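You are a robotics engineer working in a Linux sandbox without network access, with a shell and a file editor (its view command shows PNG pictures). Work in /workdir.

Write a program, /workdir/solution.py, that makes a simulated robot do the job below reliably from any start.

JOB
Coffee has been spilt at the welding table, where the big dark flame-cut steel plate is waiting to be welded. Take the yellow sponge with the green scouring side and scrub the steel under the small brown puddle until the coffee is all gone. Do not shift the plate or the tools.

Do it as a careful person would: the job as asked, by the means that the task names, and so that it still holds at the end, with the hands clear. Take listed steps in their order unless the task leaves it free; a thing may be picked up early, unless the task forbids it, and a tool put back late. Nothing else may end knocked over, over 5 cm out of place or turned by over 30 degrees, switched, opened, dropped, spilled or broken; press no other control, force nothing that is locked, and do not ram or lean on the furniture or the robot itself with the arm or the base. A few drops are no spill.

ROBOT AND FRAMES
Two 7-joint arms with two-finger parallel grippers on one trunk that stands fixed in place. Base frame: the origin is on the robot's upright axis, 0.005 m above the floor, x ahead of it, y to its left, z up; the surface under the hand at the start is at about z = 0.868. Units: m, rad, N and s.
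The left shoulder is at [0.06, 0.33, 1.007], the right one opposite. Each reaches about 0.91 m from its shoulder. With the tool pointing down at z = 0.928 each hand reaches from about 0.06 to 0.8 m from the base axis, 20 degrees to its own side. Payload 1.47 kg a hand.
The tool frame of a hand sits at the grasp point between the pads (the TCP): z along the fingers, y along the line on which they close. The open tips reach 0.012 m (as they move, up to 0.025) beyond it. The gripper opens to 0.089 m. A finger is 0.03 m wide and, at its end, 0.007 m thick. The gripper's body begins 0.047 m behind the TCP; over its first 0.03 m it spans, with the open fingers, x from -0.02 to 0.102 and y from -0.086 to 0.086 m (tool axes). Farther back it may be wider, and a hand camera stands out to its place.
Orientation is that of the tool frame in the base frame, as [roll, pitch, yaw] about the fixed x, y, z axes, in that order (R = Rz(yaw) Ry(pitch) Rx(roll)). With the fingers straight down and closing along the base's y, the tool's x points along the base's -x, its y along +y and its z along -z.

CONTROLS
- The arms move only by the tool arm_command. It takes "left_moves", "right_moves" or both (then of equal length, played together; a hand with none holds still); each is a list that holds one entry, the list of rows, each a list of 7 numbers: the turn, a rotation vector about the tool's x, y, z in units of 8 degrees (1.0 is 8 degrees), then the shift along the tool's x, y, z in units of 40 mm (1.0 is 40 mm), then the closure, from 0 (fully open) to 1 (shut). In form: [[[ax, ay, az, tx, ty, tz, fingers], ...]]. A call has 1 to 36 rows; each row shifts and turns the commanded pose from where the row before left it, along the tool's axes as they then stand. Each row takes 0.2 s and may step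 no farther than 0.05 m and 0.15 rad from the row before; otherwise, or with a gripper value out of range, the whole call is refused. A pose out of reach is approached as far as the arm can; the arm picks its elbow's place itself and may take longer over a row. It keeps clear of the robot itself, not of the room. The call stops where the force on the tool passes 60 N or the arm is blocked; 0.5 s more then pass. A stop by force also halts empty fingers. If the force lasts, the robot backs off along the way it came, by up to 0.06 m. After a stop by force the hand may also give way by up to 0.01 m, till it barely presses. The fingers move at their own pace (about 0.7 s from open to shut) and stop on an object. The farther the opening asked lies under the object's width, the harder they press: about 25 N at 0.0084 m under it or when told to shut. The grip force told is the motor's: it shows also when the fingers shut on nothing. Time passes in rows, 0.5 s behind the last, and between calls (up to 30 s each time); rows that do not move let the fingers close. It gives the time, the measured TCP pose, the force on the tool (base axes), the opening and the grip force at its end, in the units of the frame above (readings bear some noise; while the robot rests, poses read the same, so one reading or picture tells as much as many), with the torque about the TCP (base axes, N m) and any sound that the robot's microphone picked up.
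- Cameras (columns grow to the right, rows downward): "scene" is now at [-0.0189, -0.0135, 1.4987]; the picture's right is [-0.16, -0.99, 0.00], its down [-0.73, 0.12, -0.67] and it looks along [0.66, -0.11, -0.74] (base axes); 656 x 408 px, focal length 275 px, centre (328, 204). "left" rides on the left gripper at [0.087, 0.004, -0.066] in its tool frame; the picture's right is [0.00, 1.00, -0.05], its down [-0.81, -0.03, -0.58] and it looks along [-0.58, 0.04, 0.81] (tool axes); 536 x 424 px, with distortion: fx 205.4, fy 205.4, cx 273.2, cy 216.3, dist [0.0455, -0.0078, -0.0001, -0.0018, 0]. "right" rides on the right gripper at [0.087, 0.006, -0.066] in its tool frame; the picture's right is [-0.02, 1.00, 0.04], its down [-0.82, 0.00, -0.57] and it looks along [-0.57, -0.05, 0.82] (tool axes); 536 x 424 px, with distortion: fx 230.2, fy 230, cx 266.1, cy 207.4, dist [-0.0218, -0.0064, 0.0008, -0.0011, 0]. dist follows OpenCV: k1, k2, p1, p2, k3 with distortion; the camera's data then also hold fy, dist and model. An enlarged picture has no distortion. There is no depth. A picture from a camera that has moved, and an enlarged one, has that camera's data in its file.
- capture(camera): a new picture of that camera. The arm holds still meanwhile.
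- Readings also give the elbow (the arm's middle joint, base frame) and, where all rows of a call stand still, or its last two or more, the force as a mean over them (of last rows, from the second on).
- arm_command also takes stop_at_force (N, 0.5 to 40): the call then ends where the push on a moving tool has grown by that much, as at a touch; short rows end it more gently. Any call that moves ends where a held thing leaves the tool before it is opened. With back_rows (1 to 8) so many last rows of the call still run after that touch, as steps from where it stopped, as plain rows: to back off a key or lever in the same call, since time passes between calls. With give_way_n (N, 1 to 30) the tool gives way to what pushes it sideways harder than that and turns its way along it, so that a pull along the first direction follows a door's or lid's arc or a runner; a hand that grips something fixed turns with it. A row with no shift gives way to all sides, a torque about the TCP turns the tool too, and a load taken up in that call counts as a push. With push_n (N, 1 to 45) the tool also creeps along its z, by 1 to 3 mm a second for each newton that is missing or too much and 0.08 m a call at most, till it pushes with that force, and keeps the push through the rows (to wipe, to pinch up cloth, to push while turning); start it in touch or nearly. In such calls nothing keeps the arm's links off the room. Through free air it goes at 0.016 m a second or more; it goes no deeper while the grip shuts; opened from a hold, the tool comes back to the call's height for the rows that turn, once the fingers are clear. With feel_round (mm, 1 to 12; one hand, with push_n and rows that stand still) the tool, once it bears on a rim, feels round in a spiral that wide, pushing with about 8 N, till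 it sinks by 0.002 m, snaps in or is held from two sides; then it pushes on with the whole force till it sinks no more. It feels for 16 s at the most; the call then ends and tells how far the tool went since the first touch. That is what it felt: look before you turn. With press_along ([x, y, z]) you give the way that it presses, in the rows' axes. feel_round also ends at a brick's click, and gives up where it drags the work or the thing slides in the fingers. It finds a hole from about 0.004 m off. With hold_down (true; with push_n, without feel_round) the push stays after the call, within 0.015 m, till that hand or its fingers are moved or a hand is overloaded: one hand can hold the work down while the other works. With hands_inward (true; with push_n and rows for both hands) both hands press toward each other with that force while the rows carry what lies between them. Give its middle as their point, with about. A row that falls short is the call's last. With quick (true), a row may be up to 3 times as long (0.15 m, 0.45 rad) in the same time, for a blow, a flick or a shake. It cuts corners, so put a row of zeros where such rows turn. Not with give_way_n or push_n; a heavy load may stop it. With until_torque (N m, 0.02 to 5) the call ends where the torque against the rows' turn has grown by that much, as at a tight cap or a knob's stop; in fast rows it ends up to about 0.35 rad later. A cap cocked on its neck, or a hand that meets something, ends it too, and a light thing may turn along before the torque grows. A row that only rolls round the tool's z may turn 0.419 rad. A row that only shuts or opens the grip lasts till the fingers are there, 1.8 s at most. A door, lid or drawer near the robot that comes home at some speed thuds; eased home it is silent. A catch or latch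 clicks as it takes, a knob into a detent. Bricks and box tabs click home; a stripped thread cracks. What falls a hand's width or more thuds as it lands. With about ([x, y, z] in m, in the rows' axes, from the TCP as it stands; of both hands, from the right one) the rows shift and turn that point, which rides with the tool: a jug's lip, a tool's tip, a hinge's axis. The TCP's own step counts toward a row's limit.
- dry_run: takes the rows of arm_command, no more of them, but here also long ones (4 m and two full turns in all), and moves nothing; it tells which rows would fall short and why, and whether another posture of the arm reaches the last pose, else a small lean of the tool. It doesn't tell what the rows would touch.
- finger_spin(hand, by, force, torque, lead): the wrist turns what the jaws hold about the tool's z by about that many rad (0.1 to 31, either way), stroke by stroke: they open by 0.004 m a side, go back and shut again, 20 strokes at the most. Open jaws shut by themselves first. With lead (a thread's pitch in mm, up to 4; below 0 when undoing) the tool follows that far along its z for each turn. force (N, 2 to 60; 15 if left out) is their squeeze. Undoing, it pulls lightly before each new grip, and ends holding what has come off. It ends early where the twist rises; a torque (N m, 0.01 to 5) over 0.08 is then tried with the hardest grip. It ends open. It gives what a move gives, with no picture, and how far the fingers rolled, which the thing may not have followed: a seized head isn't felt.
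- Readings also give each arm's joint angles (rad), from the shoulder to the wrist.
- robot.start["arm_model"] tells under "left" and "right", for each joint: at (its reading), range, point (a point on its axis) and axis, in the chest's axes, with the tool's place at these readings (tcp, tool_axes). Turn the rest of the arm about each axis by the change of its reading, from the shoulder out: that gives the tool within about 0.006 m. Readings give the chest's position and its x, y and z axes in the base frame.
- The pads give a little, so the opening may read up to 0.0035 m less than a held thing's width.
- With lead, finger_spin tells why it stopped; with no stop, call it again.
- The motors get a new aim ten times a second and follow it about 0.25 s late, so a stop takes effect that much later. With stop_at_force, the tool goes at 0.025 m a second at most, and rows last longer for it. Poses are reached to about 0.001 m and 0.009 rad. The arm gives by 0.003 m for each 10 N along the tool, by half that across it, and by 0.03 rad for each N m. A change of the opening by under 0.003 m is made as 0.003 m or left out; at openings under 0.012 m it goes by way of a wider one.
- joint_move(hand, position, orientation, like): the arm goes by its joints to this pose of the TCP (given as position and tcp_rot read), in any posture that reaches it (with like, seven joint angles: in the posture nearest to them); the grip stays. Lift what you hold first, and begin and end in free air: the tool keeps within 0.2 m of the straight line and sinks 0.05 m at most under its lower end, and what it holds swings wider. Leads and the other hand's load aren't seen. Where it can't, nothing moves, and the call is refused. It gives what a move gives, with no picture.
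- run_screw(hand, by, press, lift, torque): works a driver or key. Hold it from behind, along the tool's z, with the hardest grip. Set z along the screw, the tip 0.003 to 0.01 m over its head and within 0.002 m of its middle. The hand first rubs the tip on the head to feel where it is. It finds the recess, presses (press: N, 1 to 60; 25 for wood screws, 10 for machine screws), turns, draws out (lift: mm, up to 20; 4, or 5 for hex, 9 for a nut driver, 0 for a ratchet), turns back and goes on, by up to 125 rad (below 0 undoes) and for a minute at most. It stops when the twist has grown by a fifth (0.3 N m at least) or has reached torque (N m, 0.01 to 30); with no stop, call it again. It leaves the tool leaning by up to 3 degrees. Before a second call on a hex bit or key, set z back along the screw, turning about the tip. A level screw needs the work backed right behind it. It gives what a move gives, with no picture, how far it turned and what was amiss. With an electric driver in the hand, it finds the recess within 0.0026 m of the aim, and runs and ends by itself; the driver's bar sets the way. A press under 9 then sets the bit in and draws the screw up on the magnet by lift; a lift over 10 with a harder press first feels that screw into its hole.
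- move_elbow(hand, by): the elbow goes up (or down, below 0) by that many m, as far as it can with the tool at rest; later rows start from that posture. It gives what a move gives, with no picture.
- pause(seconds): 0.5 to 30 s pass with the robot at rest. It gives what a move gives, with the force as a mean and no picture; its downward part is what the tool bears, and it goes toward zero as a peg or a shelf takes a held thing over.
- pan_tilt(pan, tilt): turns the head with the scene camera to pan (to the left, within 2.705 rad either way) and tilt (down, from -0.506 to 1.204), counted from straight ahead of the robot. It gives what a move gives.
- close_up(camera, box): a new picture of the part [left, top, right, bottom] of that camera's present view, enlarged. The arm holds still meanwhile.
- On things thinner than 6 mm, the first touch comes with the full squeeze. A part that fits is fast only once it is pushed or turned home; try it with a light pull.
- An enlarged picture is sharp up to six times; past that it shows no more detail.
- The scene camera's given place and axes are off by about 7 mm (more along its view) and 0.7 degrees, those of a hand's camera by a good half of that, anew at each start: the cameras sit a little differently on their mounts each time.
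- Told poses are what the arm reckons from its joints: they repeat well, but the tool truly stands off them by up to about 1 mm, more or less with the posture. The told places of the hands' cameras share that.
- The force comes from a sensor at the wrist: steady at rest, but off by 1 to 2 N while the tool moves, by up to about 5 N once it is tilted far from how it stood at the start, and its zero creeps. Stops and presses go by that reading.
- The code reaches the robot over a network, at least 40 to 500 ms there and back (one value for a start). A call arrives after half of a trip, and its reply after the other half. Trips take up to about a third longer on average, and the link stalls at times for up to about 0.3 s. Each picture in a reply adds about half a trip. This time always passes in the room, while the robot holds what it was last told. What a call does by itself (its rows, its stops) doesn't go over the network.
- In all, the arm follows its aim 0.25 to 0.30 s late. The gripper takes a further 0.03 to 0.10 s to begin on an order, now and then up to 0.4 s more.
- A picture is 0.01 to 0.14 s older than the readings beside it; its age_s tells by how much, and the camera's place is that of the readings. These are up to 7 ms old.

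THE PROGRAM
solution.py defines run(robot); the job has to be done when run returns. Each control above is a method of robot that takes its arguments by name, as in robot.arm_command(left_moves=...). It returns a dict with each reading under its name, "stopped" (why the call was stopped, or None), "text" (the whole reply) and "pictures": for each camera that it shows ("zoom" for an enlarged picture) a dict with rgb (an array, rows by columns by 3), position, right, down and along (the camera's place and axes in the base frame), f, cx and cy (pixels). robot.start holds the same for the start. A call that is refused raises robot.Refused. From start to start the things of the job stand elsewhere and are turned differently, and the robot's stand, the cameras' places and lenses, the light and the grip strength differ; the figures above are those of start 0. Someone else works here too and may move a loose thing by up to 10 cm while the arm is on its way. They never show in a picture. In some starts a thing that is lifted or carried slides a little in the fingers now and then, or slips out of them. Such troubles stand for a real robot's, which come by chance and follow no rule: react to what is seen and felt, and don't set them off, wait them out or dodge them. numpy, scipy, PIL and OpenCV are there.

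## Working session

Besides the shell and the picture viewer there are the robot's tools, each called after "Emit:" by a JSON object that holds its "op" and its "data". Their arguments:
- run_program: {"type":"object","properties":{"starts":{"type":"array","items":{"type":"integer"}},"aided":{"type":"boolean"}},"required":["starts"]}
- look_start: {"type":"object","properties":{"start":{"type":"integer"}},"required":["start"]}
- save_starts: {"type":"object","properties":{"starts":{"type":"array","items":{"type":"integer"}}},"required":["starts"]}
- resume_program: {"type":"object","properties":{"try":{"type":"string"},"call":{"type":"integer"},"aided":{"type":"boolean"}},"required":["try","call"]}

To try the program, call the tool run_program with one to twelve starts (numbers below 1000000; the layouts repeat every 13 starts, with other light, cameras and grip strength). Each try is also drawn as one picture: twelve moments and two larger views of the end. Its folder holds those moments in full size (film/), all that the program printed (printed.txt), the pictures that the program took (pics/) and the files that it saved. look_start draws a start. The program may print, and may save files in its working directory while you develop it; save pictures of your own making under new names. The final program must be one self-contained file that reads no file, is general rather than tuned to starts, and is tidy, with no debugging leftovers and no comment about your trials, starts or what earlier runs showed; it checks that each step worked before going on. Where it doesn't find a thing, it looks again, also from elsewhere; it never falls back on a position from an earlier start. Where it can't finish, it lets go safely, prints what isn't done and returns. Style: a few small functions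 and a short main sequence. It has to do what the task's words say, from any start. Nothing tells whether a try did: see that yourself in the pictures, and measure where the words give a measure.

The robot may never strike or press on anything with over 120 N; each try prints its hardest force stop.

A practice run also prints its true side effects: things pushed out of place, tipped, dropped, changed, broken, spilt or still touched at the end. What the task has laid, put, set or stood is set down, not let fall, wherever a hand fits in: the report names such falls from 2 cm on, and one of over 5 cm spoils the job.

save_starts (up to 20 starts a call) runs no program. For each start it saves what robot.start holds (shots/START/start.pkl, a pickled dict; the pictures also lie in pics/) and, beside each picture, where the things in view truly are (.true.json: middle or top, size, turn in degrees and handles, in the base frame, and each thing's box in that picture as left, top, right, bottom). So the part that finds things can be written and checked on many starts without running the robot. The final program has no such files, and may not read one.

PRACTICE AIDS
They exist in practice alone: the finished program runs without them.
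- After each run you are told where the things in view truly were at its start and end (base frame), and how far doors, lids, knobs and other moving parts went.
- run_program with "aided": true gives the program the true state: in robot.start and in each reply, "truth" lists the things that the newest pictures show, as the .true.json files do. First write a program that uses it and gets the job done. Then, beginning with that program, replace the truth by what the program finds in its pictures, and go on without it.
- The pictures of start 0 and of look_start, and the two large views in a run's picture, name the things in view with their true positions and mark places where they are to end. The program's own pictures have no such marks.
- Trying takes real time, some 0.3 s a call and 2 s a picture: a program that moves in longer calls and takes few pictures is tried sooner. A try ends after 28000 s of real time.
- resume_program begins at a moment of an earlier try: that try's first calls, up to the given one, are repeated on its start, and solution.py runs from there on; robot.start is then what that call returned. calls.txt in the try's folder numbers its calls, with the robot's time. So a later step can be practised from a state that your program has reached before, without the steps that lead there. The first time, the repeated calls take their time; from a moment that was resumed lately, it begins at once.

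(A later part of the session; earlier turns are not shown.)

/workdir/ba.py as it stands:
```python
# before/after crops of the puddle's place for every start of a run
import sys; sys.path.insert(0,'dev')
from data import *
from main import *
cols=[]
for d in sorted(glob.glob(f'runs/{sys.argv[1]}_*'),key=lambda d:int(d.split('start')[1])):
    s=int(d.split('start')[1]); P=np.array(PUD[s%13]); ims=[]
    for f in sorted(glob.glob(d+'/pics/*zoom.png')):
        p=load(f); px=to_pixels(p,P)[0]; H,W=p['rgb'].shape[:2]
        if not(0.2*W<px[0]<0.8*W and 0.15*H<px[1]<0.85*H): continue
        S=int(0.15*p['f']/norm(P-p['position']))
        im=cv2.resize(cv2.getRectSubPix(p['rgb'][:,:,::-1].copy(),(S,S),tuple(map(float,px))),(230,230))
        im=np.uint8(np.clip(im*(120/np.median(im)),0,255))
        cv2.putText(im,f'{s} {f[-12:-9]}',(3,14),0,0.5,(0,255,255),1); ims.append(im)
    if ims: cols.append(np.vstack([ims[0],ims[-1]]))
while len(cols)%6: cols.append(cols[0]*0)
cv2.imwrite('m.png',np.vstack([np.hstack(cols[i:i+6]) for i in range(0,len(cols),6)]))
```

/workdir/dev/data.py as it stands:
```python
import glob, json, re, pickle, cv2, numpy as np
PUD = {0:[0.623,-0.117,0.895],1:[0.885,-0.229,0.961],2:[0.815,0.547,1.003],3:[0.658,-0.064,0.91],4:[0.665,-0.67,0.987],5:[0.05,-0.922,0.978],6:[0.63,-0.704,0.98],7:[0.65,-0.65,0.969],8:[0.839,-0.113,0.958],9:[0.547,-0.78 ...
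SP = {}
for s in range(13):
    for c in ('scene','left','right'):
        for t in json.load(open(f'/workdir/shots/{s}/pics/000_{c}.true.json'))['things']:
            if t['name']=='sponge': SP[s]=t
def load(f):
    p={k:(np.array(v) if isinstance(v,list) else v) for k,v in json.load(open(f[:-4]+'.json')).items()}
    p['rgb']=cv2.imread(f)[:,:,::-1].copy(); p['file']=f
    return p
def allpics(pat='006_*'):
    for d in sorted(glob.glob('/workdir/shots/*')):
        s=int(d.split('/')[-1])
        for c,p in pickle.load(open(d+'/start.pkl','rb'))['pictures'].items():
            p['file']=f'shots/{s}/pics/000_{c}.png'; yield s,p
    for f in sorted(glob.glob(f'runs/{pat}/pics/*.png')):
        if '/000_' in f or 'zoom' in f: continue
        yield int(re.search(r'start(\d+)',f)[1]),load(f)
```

Emit:
{"op": "run_program", "data": {"starts": [31204,31205,31206,31207,31208,31209,31210,31211,31212,31213,31214,31215]}}

```text
start 31204: the program ran to its end; ended at 126 s after 54 calls; force stops 0; side effects: none; picture: runs/024_start31204/film.png
truly, at the start (base frame, m): sponge middle [0.64, -0.281, 0.974]; pliers jaw middle [0.428, -0.539, 0.962], turned to 0.0 degrees (shut 0.0, open 28.0); long pliers middle [0.435, -0.553, 0.963], turned -139.0 degrees
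truly, at the end (base frame, m): sponge middle [0.642, -0.281, 0.974]; pliers jaw middle [0.428, -0.539, 0.962], turned to 0.0 degrees (shut 0.0, open 28.0); long pliers middle [0.435, -0.553, 0.963], turned -139.0 degrees
truly, parts that move: pliers jaw turns from 0 (shut) to 28 (open) degrees: 0 at the start, 0 to 0 on the way, 0 at the end; welding gun trigger slides from 0 (shut) to 6 (open) mm: -0 at the start, -0 to -0 on the way, -0 at the end
Done: the coffee is gone and the sponge is back in its place.

start 31205: the program ran to its end; ended at 112 s after 53 calls; force stops 0; side effects: none; picture: runs/024_start31205/film.png
truly, at the start (base frame, m): sponge middle [0.487, -0.818, 0.965]; pliers jaw middle [0.037, -0.68, 0.954], turned to 0.0 degrees (shut 0.0, open 28.0); long pliers middle [0.03, -0.693, 0.954], turned 165.0 degrees; flame-cut crank plate middle [0.144, -0.915, 0.963], turned 91.0 degrees
truly, at the end (base frame, m): sponge middle [0.489, -0.817, 0.965]; large washer middle [0.633, -0.548, 0.951], turned 108.0 degrees
truly, parts that move: pliers jaw turns from 0 (shut) to 28 (open) degrees: 0 at the start, 0 to 0 on the way, 0 at the end; welding gun trigger slides from 0 (shut) to 6 (open) mm: -0 at the start, -0 to -0 on the way, -0 at the end
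Done: the coffee is gone and the sponge is back in its place.

start 31206: the program ran to its end; ended at 122 s after 54 calls; force stops 0; side effects: none; picture: runs/024_start31206/film.png
truly, at the start (base frame, m): sponge middle [0.689, -0.157, 0.968]; pliers jaw middle [0.387, -0.614, 0.956], turned to -0.0 degrees (shut 0.0, open 28.0); long pliers middle [0.395, -0.627, 0.956], turned -135.0 degrees; draw bolt middle [0.143, -0.8, 0.963], turned 60.0 degrees
truly, at the end (base frame, m): sponge middle [0.69, -0.157, 0.968]; large washer middle [0.721, -0.005, 0.953], turned -54.0 degrees; marker cap middle [0.834, -0.039, 0.959], turned 165.0 degrees; marker pen middle [0.884, -0.052, 0.959], turned 165.0 degrees
truly, parts that move: pliers jaw turns from 0 (shut) to 28 (open) degrees: -0 at the start, -0 to -0 on the way, -0 at the end; welding gun trigger slides from 0 (shut) to 6 (open) mm: -0 at the start, -0 to -0 on the way, -0 at the end
Done: the coffee is gone and the sponge is back in its place.

start 31207: the program ran to its end; ended at 172 s after 78 calls; force stops 0; side effects: none; picture: runs/024_start31207/film.png
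truly, at the start (base frame, m): sponge middle [0.813, -0.098, 0.957]; pliers jaw middle [0.418, -0.558, 0.945], turned to 0.0 degrees (shut 0.0, open 28.0); long pliers middle [0.429, -0.568, 0.946], turned -122.0 degrees; draw bolt middle [0.176, -0.739, 0.953], turned -34.0 degrees; calculator middle [0.494, -0.862, 0.994], turned 116.0 degrees; flame-cut crank plate middle [0.716, -0.569, 0.955], turned 141.0 degrees
truly, at the end (base frame, m): sponge middle [0.811, -0.098, 0.957]; large washer middle [0.779, 0.034, 0.943], turned 101.0 degrees; marker pen middle [0.883, 0.085, 0.949], turned 146.0 degrees; marker cap middle [0.84, 0.114, 0.949], turned 146.0 degrees
truly, parts that move: pliers jaw turns from 0 (shut) to 28 (open) degrees: 0 at the start, 0 to 0 on the way, 0 at the end
Done: the coffee is gone and the sponge is back in its place.

start 31208: the program ran to its end; ended at 110 s after 50 calls; force stops 0; side effects: none; picture: runs/024_start31208/film.png
truly, at the start (base frame, m): sponge middle [0.517, 0.141, 0.946]; pliers jaw middle [0.562, -0.172, 0.935], turned to 0.0 degrees (shut 0.0, open 28.0); long pliers middle [0.572, -0.183, 0.935], turned -124.0 degrees; draw bolt middle [0.439, -0.49, 0.942], turned 154.0 degrees; large washer middle [0.52, 0.478, 0.932], turned 21.0 degrees
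truly, at the end (base frame, m): sponge middle [0.52, 0.143, 0.946]
truly, parts that move: pliers jaw turns from 0 (shut) to 28 (open) degrees: 0 at the start, 0 to 0 on the way, 0 at the end; welding gun trigger slides from 0 (shut) to 6 (open) mm: -0 at the start, -0 to -0 on the way, -0 at the end
Done: the coffee is gone and the sponge is back in its place.

start 31209: the program ran to its end; ended at 115 s after 54 calls; force stops 0; side effects: none; picture: runs/024_start31209/film.png
truly, at the start (base frame, m): sponge middle [0.811, -0.326, 0.991]
truly, at the end (base frame, m): sponge middle [0.815, -0.33, 0.991]; large washer middle [0.74, -0.142, 0.976], turned 92.0 degrees; marker pen middle [0.875, -0.165, 0.982], turned 107.0 degrees; marker cap middle [0.86, -0.115, 0.983], turned 107.0 degrees
truly, parts that move: pliers jaw turns from 0 (shut) to 28 (open) degrees: 0 at the start, 0 to 0 on the way, 0 at the end; welding gun trigger slides from 0 (shut) to 6 (open) mm: -0 at the start, -0 to -0 on the way, -0 at the end
Done: the coffee is gone and the sponge is back in its place.

start 31210: the program ran to its end; ended at 115 s after 50 calls; force stops 0; side effects: none; picture: runs/024_start31210/film.png
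truly, at the start (base frame, m): sponge middle [0.233, 0.057, 0.868]; long pliers middle [0.335, -0.264, 0.858], turned -103.0 degrees; pliers jaw middle [0.323, -0.258, 0.858], turned to -0.0 degrees (shut 0.0, open 28.0); calculator middle [0.557, -0.423, 0.901], turned 154.0 degrees; flame-cut crank plate middle [0.554, -0.093, 0.866], turned 179.0 degrees; draw bolt middle [0.264, -0.509, 0.864], turned 21.0 degrees; stock catalog middle [0.613, -0.452, 0.874], turned 175.0 degrees; shop rag middle [0.422, -0.558, 0.866], its own corners [[0.443, -0.585, 0.853], [0.354, -0.63, 0.854], [0.429, -0.572, 0.867], [0.476, -0.47, 0.904]], 45% lying open; large washer middle [0.275, 0.348, 0.855], turned -40.0 degrees; draw bolt nut middle [0.185, -0.549, 0.864], turned -152.0 degrees; steel wire brush middle [0.743, 0.154, 0.87], turned -92.0 degrees; marker pen middle [0.387, 0.432, 0.86], turned 177.0 degrees; marker cap middle [0.341, 0.435, 0.86], turned 177.0 degrees
truly, at the end (base frame, m): sponge middle [0.233, 0.055, 0.868]; vice jaw middle [0.367, 0.716, 0.952], slid to 0.0282 (shut 0.0, open 0.075); vice screw handle middle [0.369, 0.812, 0.933], turned to 1350.0 degrees (shut 0.0, open 3600.0)
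truly, parts that move: pliers jaw turns from 0 (shut) to 28 (open) degrees: -0 at the start, -0 to -0 on the way, -0 at the end; vice jaw slides from 0 (shut) to 75 (open) mm: 28.2 at the start, 28.2 to 28.2 on the way, 28.2 at the end; vice screw handle turns from 0 (shut) to 3600 (open) degrees: 1350 at the start, 1350 to 1350 on the way, 1350 at the end; welding gun trigger slides from 0 (shut) to 6 (open) mm: -0 at the start, -0 to -0 on the way, -0 at the end
Done: the coffee is gone and the sponge is back in its place.

start 31211: the program ran to its end; ended at 124 s after 53 calls; force stops 0; side effects: none; picture: runs/024_start31211/film.png
truly, at the start (base frame, m): sponge middle [0.9, -0.139, 0.948]; pliers jaw middle [0.453, -0.505, 0.937], turned to 0.0 degrees (shut 0.0, open 28.0); long pliers middle [0.461, -0.518, 0.937], turned -137.0 degrees; draw bolt middle [0.181, -0.75, 0.944], turned 22.0 degrees
truly, at the end (base frame, m): sponge middle [0.901, -0.137, 0.948]; large washer middle [0.845, -0.017, 0.934], turned 112.0 degrees; marker cap middle [0.919, 0.036, 0.94], turned 136.0 degrees
truly, parts that move: pliers jaw turns from 0 (shut) to 28 (open) degrees: 0 at the start, 0 to 0 on the way, 0 at the end; vice jaw slides from 0 (shut) to 83 (open) mm: 31.2 at the start, 31.2 to 31.2 on the way, 31.2 at the end
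Done: the coffee is gone and the sponge is back in its place.

start 31212: the program ran to its end; ended at 110 s after 49 calls; force stops 0; side effects: none; picture: runs/024_start31212/film.png
truly, at the start (base frame, m): sponge middle [0.344, -0.044, 0.844]; pliers jaw middle [0.38, -0.229, 0.833], turned to 0.0 degrees (shut 0.0, open 28.0); long pliers middle [0.393, -0.234, 0.834], turned -98.0 degrees; flame-cut crank plate middle [0.579, -0.079, 0.842], turned -178.0 degrees; calculator middle [0.598, -0.403, 0.876], turned 157.0 degrees; draw bolt middle [0.315, -0.502, 0.84], turned 108.0 degrees; steel wire brush middle [0.783, 0.158, 0.846], turned -97.0 degrees; marker pen middle [0.373, 0.371, 0.836], turned 177.0 degrees; shop rag middle [0.47, -0.543, 0.842], its own corners [[0.493, -0.567, 0.829], [0.409, -0.598, 0.831], [0.473, -0.524, 0.853], [0.517, -0.464, 0.878]], 44% lying open; draw bolt nut middle [0.239, -0.546, 0.84], turned 156.0 degrees; stock catalog middle [0.655, -0.429, 0.849], turned 178.0 degrees; marker cap middle [0.328, 0.374, 0.836], turned 177.0 degrees; tacked tee joint middle [0.834, -0.077, 0.85], turned 125.0 degrees; large washer middle [0.228, 0.347, 0.831], turned 162.0 degrees
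truly, at the end (base frame, m): sponge middle [0.344, -0.043, 0.844]; vice jaw middle [0.355, 0.707, 0.926], slid to 0.0278 (shut 0.0, open 0.074); vice screw handle middle [0.352, 0.801, 0.907], turned to 1350.0 degrees (shut 0.0, open 3600.0)
truly, parts that move: pliers jaw turns from 0 (shut) to 28 (open) degrees: 0 at the start, 0 to 0 on the way, 0 at the end; vice jaw slides from 0 (shut) to 74 (open) mm: 27.8 at the start, 27.8 to 27.8 on the way, 27.8 at the end; vice screw handle turns from 0 (shut) to 3600 (open) degrees: 1350 at the start, 1350 to 1350 on the way, 1350 at the end; welding gun trigger slides from 0 (shut) to 6 (open) mm: -0 at the start, -0 to -0 on the way, -0 at the end
Done: the coffee is gone and the sponge is back in its place.

start 31213: the program ran to its end; ended at 108 s after 50 calls; force stops 0; side effects: none; picture: runs/024_start31213/film.png
truly, at the start (base frame, m): sponge middle [0.248, 0.078, 0.884]; pliers jaw middle [0.416, -0.221, 0.873], turned to -0.0 degrees (shut 0.0, open 28.0); long pliers middle [0.429, -0.219, 0.874], turned -66.0 degrees; draw bolt middle [0.347, -0.481, 0.88], turned 107.0 degrees; flame-cut crank plate middle [0.61, -0.03, 0.882], turned -176.0 degrees; calculator middle [0.641, -0.368, 0.918], turned 159.0 degrees; marker cap middle [0.339, 0.448, 0.876], turned -172.0 degrees; marker pen middle [0.386, 0.455, 0.876], turned -172.0 degrees; draw bolt nut middle [0.27, -0.529, 0.88], turned 164.0 degrees
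truly, at the end (base frame, m): sponge middle [0.247, 0.077, 0.884]; vice jaw middle [0.35, 0.786, 0.971], slid to 0.0291 (shut 0.0, open 0.078); vice screw handle middle [0.344, 0.885, 0.951], turned to 1350.0 degrees (shut 0.0, open 3600.0); tape measure middle [0.274, 0.568, 0.899], turned 166.0 degrees
truly, parts that move: pliers jaw turns from 0 (shut) to 28 (open) degrees: -0 at the start, -0 to -0 on the way, -0 at the end; vice jaw slides from 0 (shut) to 78 (open) mm: 29.1 at the start, 29.1 to 29.1 on the way, 29.1 at the end; vice screw handle turns from 0 (shut) to 3600 (open) degrees: 1350 at the start, 1350 to 1350 on the way, 1350 at the end
Done: the coffee is gone and the sponge is back in its place.

start 31214: the program ran to its end; ended at 186 s after 98 calls; force stops 0; side effects: none; picture: runs/024_start31214/film.png
truly, at the start (base frame, m): sponge middle [0.748, 0.253, 0.949]; large washer middle [0.559, 0.444, 0.935], turned -139.0 degrees; tape measure middle [0.629, 0.523, 0.965], turned 170.0 degrees; pliers jaw middle [0.655, -0.247, 0.937], turned to 0.0 degrees (shut 0.0, open 28.0); long pliers middle [0.668, -0.253, 0.938], turned -101.0 degrees
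truly, at the end (base frame, m): sponge middle [0.747, 0.252, 0.949]; marker cap middle [0.723, 0.384, 0.941], turned -118.0 degrees; marker pen middle [0.746, 0.428, 0.94], turned -118.0 degrees; large washer middle [0.559, 0.444, 0.935], turned -139.0 degrees; draw bolt nut middle [0.45, -0.604, 0.945], turned -130.0 degrees; tape measure middle [0.629, 0.523, 0.965], turned 170.0 degrees; flux tin lid middle [0.578, -0.856, 1.023], turned 175.0 degrees
truly, parts that move: pliers jaw turns from 0 (shut) to 28 (open) degrees: 0 at the start, 0 to 0 on the way, 0 at the end; vice jaw slides from 0 (shut) to 82 (open) mm: 30.9 at the start, 30.9 to 30.9 on the way, 30.9 at the end; welding gun trigger slides from 0 (shut) to 6 (open) mm: -0 at the start, -0 to -0 on the way, -0 at the end
Done: the coffee is gone and the sponge is back in its place.

start 31215: the program ran to its end; ended at 122 s after 51 calls; force stops 0; side effects: none; picture: runs/024_start31215/film.png
truly, at the start (base frame, m): sponge middle [0.352, 0.669, 0.991]; large washer middle [0.07, 0.816, 0.976], turned 90.0 degrees; marker cap middle [0.185, 0.922, 0.982], turned -91.0 degrees; tape measure middle [0.044, 0.931, 1.007], turned -107.0 degrees
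truly, at the end (base frame, m): sponge middle [0.351, 0.672, 0.991]; large washer middle [0.07, 0.816, 0.976], turned 90.0 degrees; marker cap middle [0.185, 0.922, 0.982], turned -91.0 degrees
truly, parts that move: pliers jaw turns from 0 (shut) to 28 (open) degrees: 0 at the start, 0 to 0 on the way, 0 at the end; welding gun trigger slides from 0 (shut) to 6 (open) mm: -0 at the start, -0 to -0 on the way, -0 at the end
Done: the coffee is gone and the sponge is back in its place.
```

```bash
cd /workdir && cmp dev/main.py solution.py && cmp solution.py runs/024_start31204/solution.py && python ba.py 024
```

```text
(no output)
```

View /workdir/m.png

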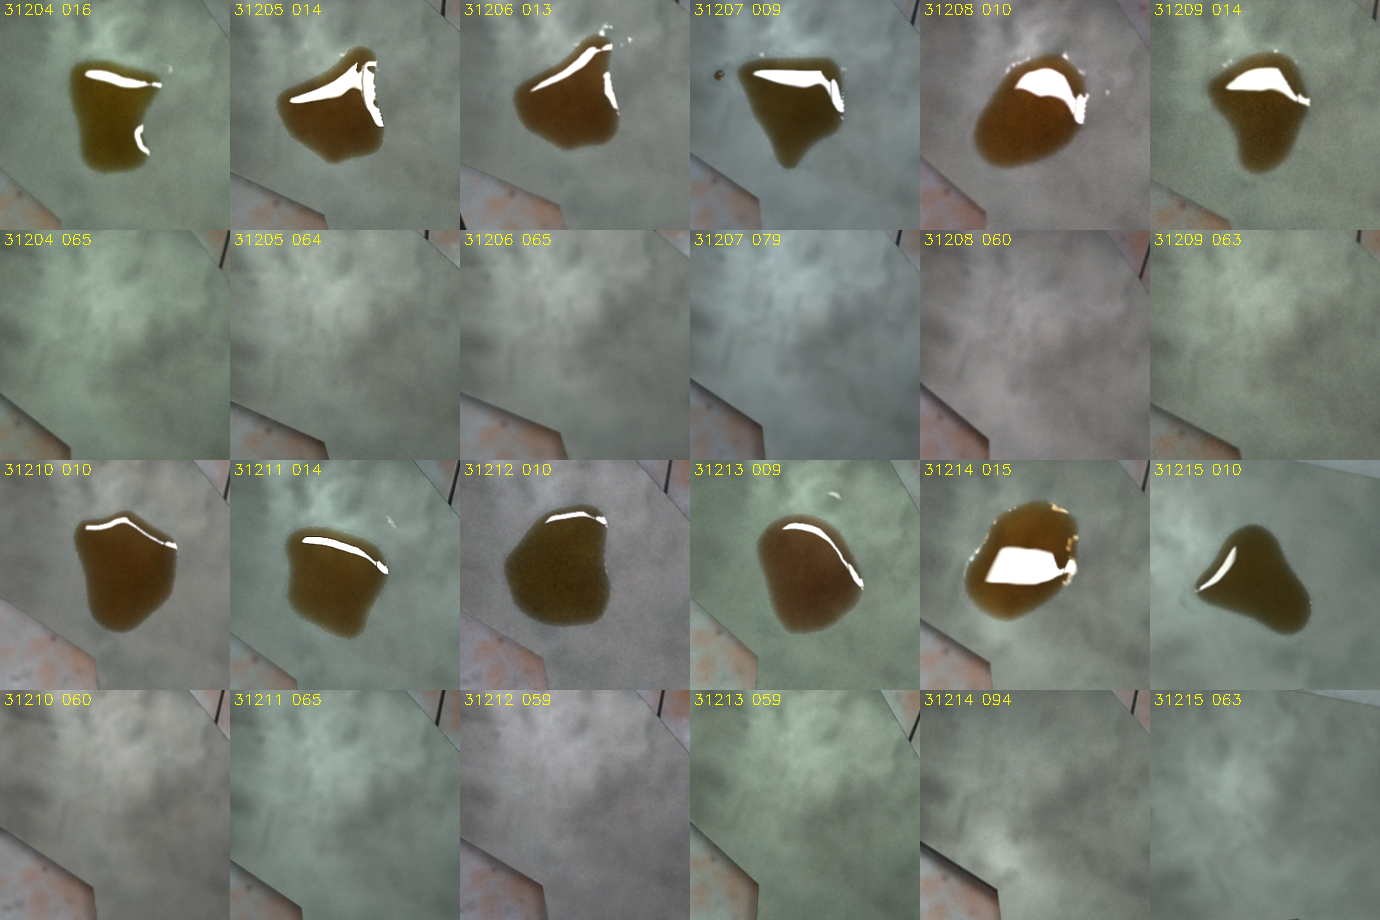

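```bash
cd /workdir && for d in runs/02[012]_*; do echo -n "$(basename $d): "; grep PLATE $d/log.txt | sed 's/< PLATE//' | tr '\n' ' '; echo; done; python -c "
print([(s,s%13) for s in [31216,520001,650007,780011,910003,130001,260008,390010,455009,585006,715002,845005]])"
```

```text
020_start39:  ([0.61, -0.03, 0.882], -176.0) 
020_start43:  ([0.729, -0.587, 0.972], 137.0) 
020_start47:  ([0.832, -0.019, 0.944], 177.0) 
020_start63:  ([0.721, -0.599, 0.946], 139.0) 
021_start39:  ([0.61, -0.03, 0.882], -176.0) 
021_start40:  ([0.886, -0.132, 0.946], 175.0) 
021_start41:  ([0.734, 0.624, 0.988], -141.0) 
021_start42:  ([0.659, 0.025, 0.897], 175.0) 
022_start26:  ([0.61, -0.03, 0.882], -176.0) 
022_start27:  ([0.886, -0.132, 0.946], 175.0) 
022_start29:  ([0.659, 0.025, 0.897], 175.0) 
022_start33:  ([0.716, -0.569, 0.955], 141.0) 
022_start36:  ([0.554, -0.093, 0.866], 179.0) 
022_start37:  ([0.721, -0.599, 0.946], 139.0) 
[(31216, 3), (520001, 1), (650007, 7), (780011, 11), (910003, 3), (130001, 1), (260008, 8), (390010, 10), (455009, 9), (585006, 6), (715002, 2), (845005, 5)]
```

Emit:
{"op": "run_program", "data": {"starts": [31216,520001,650007,780011,910003,130001,260008,390010,455009,585006,715002,845005]}}

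```text
start 31216: the program ran to its end; ended at 116 s after 50 calls; force stops 0; side effects: none; picture: runs/025_start31216/film.png
truly, at the start (base frame, m): sponge middle [0.445, 0.106, 0.899]; pliers jaw middle [0.414, -0.064, 0.888], turned to -0.0 degrees (shut 0.0, open 28.0); long pliers middle [0.425, -0.073, 0.889], turned -113.0 degrees; draw bolt middle [0.327, -0.382, 0.895], turned 104.0 degrees; draw bolt nut middle [0.242, -0.417, 0.895], turned 131.0 degrees; calculator middle [0.637, -0.316, 0.934], turned 150.0 degrees; shop rag middle [0.488, -0.447, 0.897], its own corners [[0.495, -0.471, 0.884], [0.414, -0.511, 0.885], [0.496, -0.434, 0.904], [0.542, -0.362, 0.934]], 44% lying open; flame-cut crank plate middle [0.659, 0.025, 0.897], turned 175.0 degrees; stock catalog middle [0.692, -0.351, 0.905], turned 171.0 degrees
truly, at the end (base frame, m): sponge middle [0.447, 0.106, 0.899]; tape measure middle [0.378, 0.663, 0.914], turned -168.0 degrees; vice jaw middle [0.53, 0.876, 0.986], slid to 0.0293 (shut 0.0, open 0.078); pliers jaw middle [0.414, -0.064, 0.888], turned to -0.0 degrees (shut 0.0, open 28.0); long pliers middle [0.425, -0.073, 0.889], turned -113.0 degrees
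truly, parts that move: pliers jaw turns from 0 (shut) to 28 (open) degrees: -0 at the start, -0 to -0 on the way, -0 at the end; vice jaw slides from 0 (shut) to 78 (open) mm: 29.3 at the start, 29.3 to 29.3 on the way, 29.3 at the end; welding gun trigger slides from 0 (shut) to 6 (open) mm: -0 at the start, -0 to -0 on the way, -0 at the end
Done: the coffee is gone and the sponge is back in its place.

start 520001: the program ran to its end; ended at 187 s after 94 calls; force stops 0; side effects: none; picture: runs/025_start520001/film.png
truly, at the start (base frame, m): sponge middle [0.748, 0.253, 0.949]; large washer middle [0.559, 0.444, 0.935], turned -139.0 degrees; tape measure middle [0.629, 0.523, 0.965], turned 170.0 degrees; pliers jaw middle [0.655, -0.247, 0.937], turned to 0.0 degrees (shut 0.0, open 28.0); long pliers middle [0.668, -0.253, 0.938], turned -101.0 degrees; vice jaw middle [0.739, 0.765, 1.041], slid to 0.0309 (shut 0.0, open 0.082)
truly, at the end (base frame, m): sponge middle [0.747, 0.251, 0.949]; marker cap middle [0.723, 0.384, 0.941], turned -118.0 degrees; marker pen middle [0.746, 0.428, 0.94], turned -118.0 degrees; large washer middle [0.559, 0.444, 0.935], turned -139.0 degrees; draw bolt nut middle [0.45, -0.604, 0.945], turned -130.0 degrees; flux tin lid middle [0.578, -0.856, 1.023], turned 175.0 degrees; tape measure middle [0.629, 0.523, 0.965], turned 170.0 degrees
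truly, parts that move: pliers jaw turns from 0 (shut) to 28 (open) degrees: 0 at the start, 0 to 0 on the way, 0 at the end; vice jaw slides from 0 (shut) to 82 (open) mm: 30.9 at the start, 30.9 to 30.9 on the way, 30.9 at the end
Done: the coffee is gone and the sponge is back in its place.

start 650007: the program ran to its end; ended at 166 s after 83 calls; force stops 0; side effects: none; picture: runs/025_start650007/film.png
truly, at the start (base frame, m): sponge middle [0.813, -0.098, 0.957]; pliers jaw middle [0.418, -0.558, 0.945], turned to 0.0 degrees (shut 0.0, open 28.0); long pliers middle [0.429, -0.568, 0.946], turned -122.0 degrees
truly, at the end (base frame, m): sponge middle [0.812, -0.099, 0.957]; large washer middle [0.779, 0.034, 0.943], turned 101.0 degrees; marker pen middle [0.883, 0.085, 0.949], turned 146.0 degrees; marker cap middle [0.84, 0.114, 0.949], turned 146.0 degrees
truly, parts that move: pliers jaw turns from 0 (shut) to 28 (open) degrees: 0 at the start, 0 to 0 on the way, 0 at the end
Done: the coffee is gone and the sponge is back in its place.

start 780011: the program ran to its end; ended at 112 s after 57 calls; force stops 0; side effects: none; picture: runs/025_start780011/film.png
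truly, at the start (base frame, m): sponge middle [0.9, -0.139, 0.948]; pliers jaw middle [0.453, -0.505, 0.937], turned to 0.0 degrees (shut 0.0, open 28.0); long pliers middle [0.461, -0.518, 0.937], turned -137.0 degrees
truly, at the end (base frame, m): sponge middle [0.899, -0.137, 0.948]; large washer middle [0.845, -0.017, 0.934], turned 112.0 degrees; marker cap middle [0.919, 0.036, 0.94], turned 136.0 degrees
truly, parts that move: pliers jaw turns from 0 (shut) to 28 (open) degrees: 0 at the start, 0 to 0 on the way, 0 at the end; vice jaw slides from 0 (shut) to 83 (open) mm: 31.2 at the start, 31.2 to 31.2 on the way, 31.2 at the end; welding gun trigger slides from 0 (shut) to 6 (open) mm: -0 at the start, -0 to -0 on the way, -0 at the end
Done: the coffee is gone and the sponge is back in its place.

start 910003: the program ran to its end; ended at 102 s after 53 calls; force stops 0; side effects: none; picture: runs/025_start910003/film.png
truly, at the start (base frame, m): sponge middle [0.445, 0.106, 0.899]; pliers jaw middle [0.414, -0.064, 0.888], turned to -0.0 degrees (shut 0.0, open 28.0); long pliers middle [0.425, -0.073, 0.889], turned -113.0 degrees; draw bolt middle [0.327, -0.382, 0.895], turned 104.0 degrees; flame-cut crank plate middle [0.659, 0.025, 0.897], turned 175.0 degrees; large washer middle [0.387, 0.524, 0.886], turned 175.0 degrees; calculator middle [0.637, -0.316, 0.934], turned 150.0 degrees
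truly, at the end (base frame, m): sponge middle [0.444, 0.107, 0.899]; tape measure middle [0.378, 0.663, 0.914], turned -168.0 degrees; vice jaw middle [0.53, 0.876, 0.986], slid to 0.0293 (shut 0.0, open 0.078); pliers jaw middle [0.414, -0.064, 0.888], turned to -0.0 degrees (shut 0.0, open 28.0); long pliers middle [0.425, -0.073, 0.889], turned -113.0 degrees
truly, parts that move: pliers jaw turns from 0 (shut) to 28 (open) degrees: -0 at the start, -0 to -0 on the way, -0 at the end; vice jaw slides from 0 (shut) to 78 (open) mm: 29.3 at the start, 29.3 to 29.3 on the way, 29.3 at the end
Done: the coffee is gone and the sponge is back in its place.

start 130001: the program ran to its end; ended at 195 s after 90 calls; force stops 0; side effects: none; picture: runs/025_start130001/film.png
truly, at the start (base frame, m): sponge middle [0.748, 0.253, 0.949]; large washer middle [0.559, 0.444, 0.935], turned -139.0 degrees; tape measure middle [0.629, 0.523, 0.965], turned 170.0 degrees; pliers jaw middle [0.655, -0.247, 0.937], turned to 0.0 degrees (shut 0.0, open 28.0); long pliers middle [0.668, -0.253, 0.938], turned -101.0 degrees; vice jaw middle [0.739, 0.765, 1.041], slid to 0.0309 (shut 0.0, open 0.082)
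truly, at the end (base frame, m): sponge middle [0.746, 0.253, 0.949]; marker cap middle [0.723, 0.384, 0.941], turned -118.0 degrees; marker pen middle [0.746, 0.428, 0.94], turned -118.0 degrees; draw bolt nut middle [0.45, -0.604, 0.945], turned -132.0 degrees; large washer middle [0.559, 0.444, 0.935], turned -139.0 degrees; flux tin lid middle [0.578, -0.856, 1.023], turned 175.0 degrees; tape measure middle [0.629, 0.523, 0.965], turned 170.0 degrees
truly, parts that move: pliers jaw turns from 0 (shut) to 28 (open) degrees: 0 at the start, 0 to 0 on the way, 0 at the end; vice jaw slides from 0 (shut) to 82 (open) mm: 30.9 at the start, 30.9 to 30.9 on the way, 30.9 at the end
Done: the coffee is gone and the sponge is back in its place.

start 260008: the program ran to its end; ended at 120 s after 54 calls; force stops 0; side effects: none; picture: runs/025_start260008/film.png
truly, at the start (base frame, m): sponge middle [0.517, 0.141, 0.946]; pliers jaw middle [0.562, -0.172, 0.935], turned to 0.0 degrees (shut 0.0, open 28.0); long pliers middle [0.572, -0.183, 0.935], turned -124.0 degrees; large washer middle [0.52, 0.478, 0.932], turned 21.0 degrees
truly, at the end (base frame, m): sponge middle [0.517, 0.141, 0.946]
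truly, parts that move: pliers jaw turns from 0 (shut) to 28 (open) degrees: 0 at the start, 0 to 0 on the way, 0 at the end; welding gun trigger slides from 0 (shut) to 6 (open) mm: -0 at the start, -0 to -0 on the way, -0 at the end
Done: the coffee is gone and the sponge is back in its place.

start 390010: the program ran to its end; ended at 121 s after 49 calls; force stops 0; side effects: none; picture: runs/025_start390010/film.png
truly, at the start (base frame, m): sponge middle [0.233, 0.057, 0.868]; long pliers middle [0.335, -0.264, 0.858], turned -103.0 degrees; pliers jaw middle [0.323, -0.258, 0.858], turned to -0.0 degrees (shut 0.0, open 28.0); calculator middle [0.557, -0.423, 0.901], turned 154.0 degrees; draw bolt middle [0.264, -0.509, 0.864], turned 21.0 degrees; flame-cut crank plate middle [0.554, -0.093, 0.866], turned 179.0 degrees; shop rag middle [0.422, -0.558, 0.866], its own corners [[0.443, -0.585, 0.853], [0.354, -0.63, 0.854], [0.429, -0.572, 0.867], [0.476, -0.47, 0.904]], 45% lying open; stock catalog middle [0.613, -0.452, 0.874], turned 175.0 degrees; large washer middle [0.275, 0.348, 0.855], turned -40.0 degrees; draw bolt nut middle [0.185, -0.549, 0.864], turned -152.0 degrees; marker pen middle [0.387, 0.432, 0.86], turned 177.0 degrees; marker cap middle [0.341, 0.435, 0.86], turned 177.0 degrees
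truly, at the end (base frame, m): sponge middle [0.231, 0.057, 0.868]; vice jaw middle [0.367, 0.716, 0.952], slid to 0.0282 (shut 0.0, open 0.075); vice screw handle middle [0.369, 0.812, 0.933], turned to 1350.0 degrees (shut 0.0, open 3600.0)
truly, parts that move: pliers jaw turns from 0 (shut) to 28 (open) degrees: -0 at the start, -0 to -0 on the way, -0 at the end; vice jaw slides from 0 (shut) to 75 (open) mm: 28.2 at the start, 28.2 to 28.2 on the way, 28.2 at the end; vice screw handle turns from 0 (shut) to 3600 (open) degrees: 1350 at the start, 1350 to 1350 on the way, 1350 at the end; welding gun trigger slides from 0 (shut) to 6 (open) mm: -0 at the start, -0 to -0 on the way, -0 at the end
Done: the coffee is gone and the sponge is back in its place.

start 455009: the program ran to its end; ended at 130 s after 55 calls; force stops 0; side effects: none; picture: runs/025_start455009/film.png
truly, at the start (base frame, m): sponge middle [0.811, -0.326, 0.991]; pliers jaw middle [0.316, -0.656, 0.979], turned to 0.0 degrees (shut 0.0, open 28.0); long pliers middle [0.327, -0.666, 0.979], turned -120.0 degrees
truly, at the end (base frame, m): sponge middle [0.807, -0.32, 0.991]; large washer middle [0.74, -0.142, 0.976], turned 92.0 degrees; marker pen middle [0.875, -0.165, 0.982], turned 107.0 degrees; marker cap middle [0.86, -0.115, 0.983], turned 107.0 degrees
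truly, parts that move: pliers jaw turns from 0 (shut) to 28 (open) degrees: 0 at the start, 0 to 0 on the way, 0 at the end; welding gun trigger slides from 0 (shut) to 6 (open) mm: -0 at the start, -0 to -0 on the way, -0 at the end
Done: the coffee is gone and the sponge is back in its place.

start 585006: the program ran to its end; ended at 121 s after 53 calls; force stops 0; side effects: none; picture: runs/025_start585006/film.png
truly, at the start (base frame, m): sponge middle [0.689, -0.157, 0.968]; large washer middle [0.721, -0.005, 0.953], turned -54.0 degrees
truly, at the end (base frame, m): sponge middle [0.691, -0.156, 0.968]; large washer middle [0.721, -0.005, 0.953], turned -54.0 degrees; marker cap middle [0.834, -0.039, 0.959], turned 165.0 degrees
truly, parts that move: pliers jaw turns from 0 (shut) to 28 (open) degrees: -0 at the start, -0 to -0 on the way, -0 at the end; welding gun trigger slides from 0 (shut) to 6 (open) mm: -0 at the start, -0 to -0 on the way, -0 at the end
Done: the coffee is gone and the sponge is back in its place.

start 715002: the program ran to its end; ended at 134 s after 54 calls; force stops 0; side effects: none; picture: runs/025_start715002/film.png
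truly, at the start (base frame, m): sponge middle [0.352, 0.669, 0.991]; large washer middle [0.07, 0.816, 0.976], turned 90.0 degrees; marker cap middle [0.185, 0.922, 0.982], turned -91.0 degrees; tape measure middle [0.044, 0.931, 1.007], turned -107.0 degrees; marker pen middle [0.186, 0.974, 0.982], turned -91.0 degrees
truly, at the end (base frame, m): sponge middle [0.351, 0.67, 0.991]; large washer middle [0.07, 0.816, 0.976], turned 90.0 degrees
truly, parts that move: pliers jaw turns from 0 (shut) to 28 (open) degrees: 0 at the start, 0 to 0 on the way, 0 at the end; welding gun trigger slides from 0 (shut) to 6 (open) mm: -0 at the start, -0 to -0 on the way, -0 at the end
Done: the coffee is gone and the sponge is back in its place.

start 845005: the program ran to its end; ended at 121 s after 53 calls; force stops 0; side effects: none; picture: runs/025_start845005/film.png
truly, at the start (base frame, m): sponge middle [0.487, -0.818, 0.965]; large washer middle [0.633, -0.548, 0.951], turned 108.0 degrees
truly, at the end (base frame, m): sponge middle [0.485, -0.821, 0.965]
truly, parts that move: pliers jaw turns from 0 (shut) to 28 (open) degrees: 0 at the start, 0 to 0 on the way, 0 at the end; welding gun trigger slides from 0 (shut) to 6 (open) mm: -0 at the start, -0 to -0 on the way, -0 at the end
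Done: the coffee is gone and the sponge is back in its place.
```

```bash
cd /workdir && cmp solution.py runs/025_start31216/solution.py && python ba.py 025 && grep -n -i -E 'truth|open\(|pickle|imwrite|debug|trial' solution.py; cat runs/02[45]_*/printed.txt | sort | uniq -c
```

```text
     24 Done: the coffee is gone and the sponge is back in its place.
```

View /workdir/m.png

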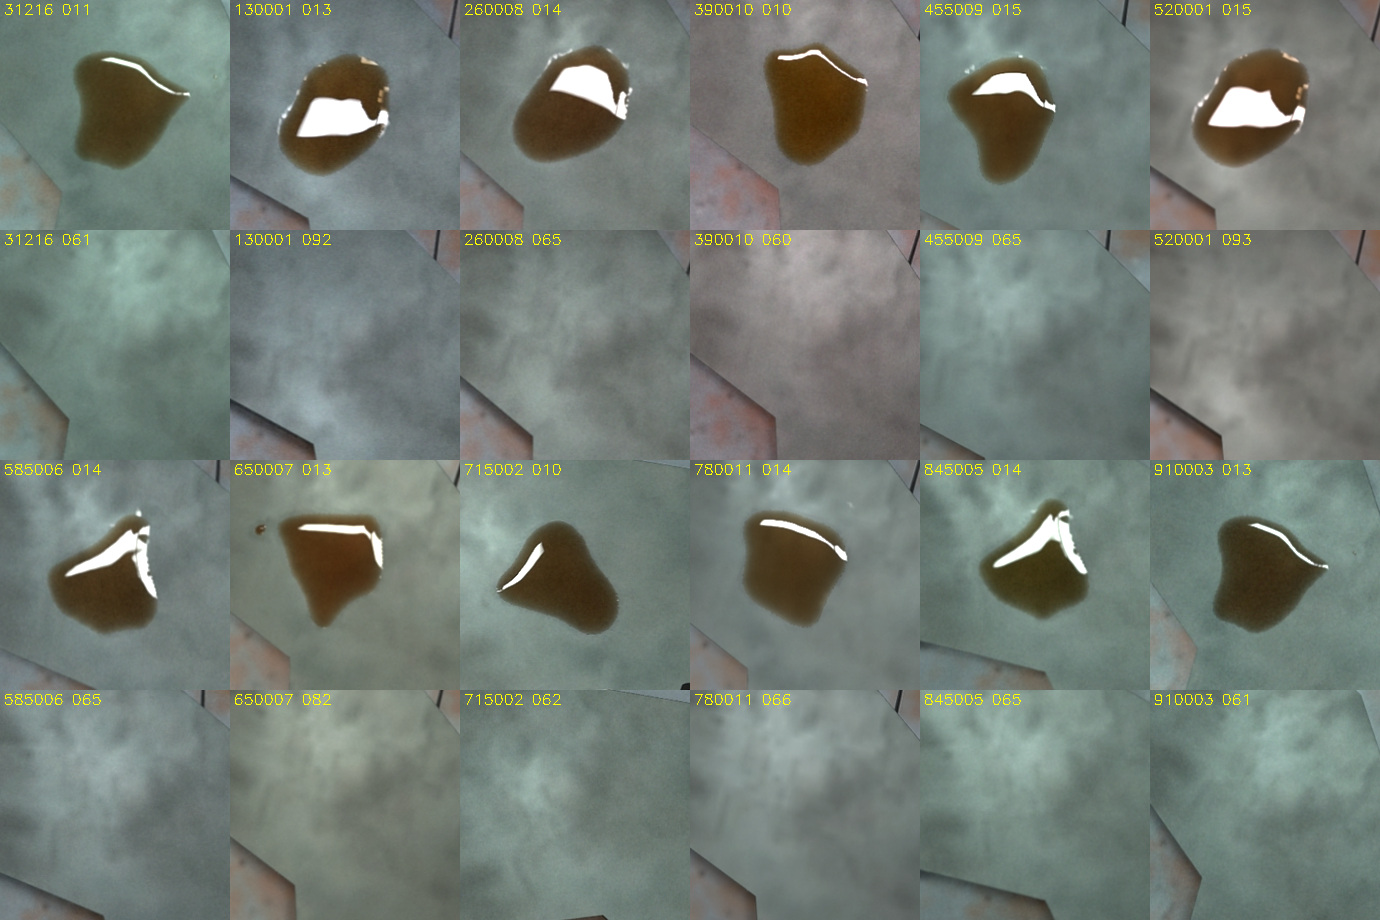

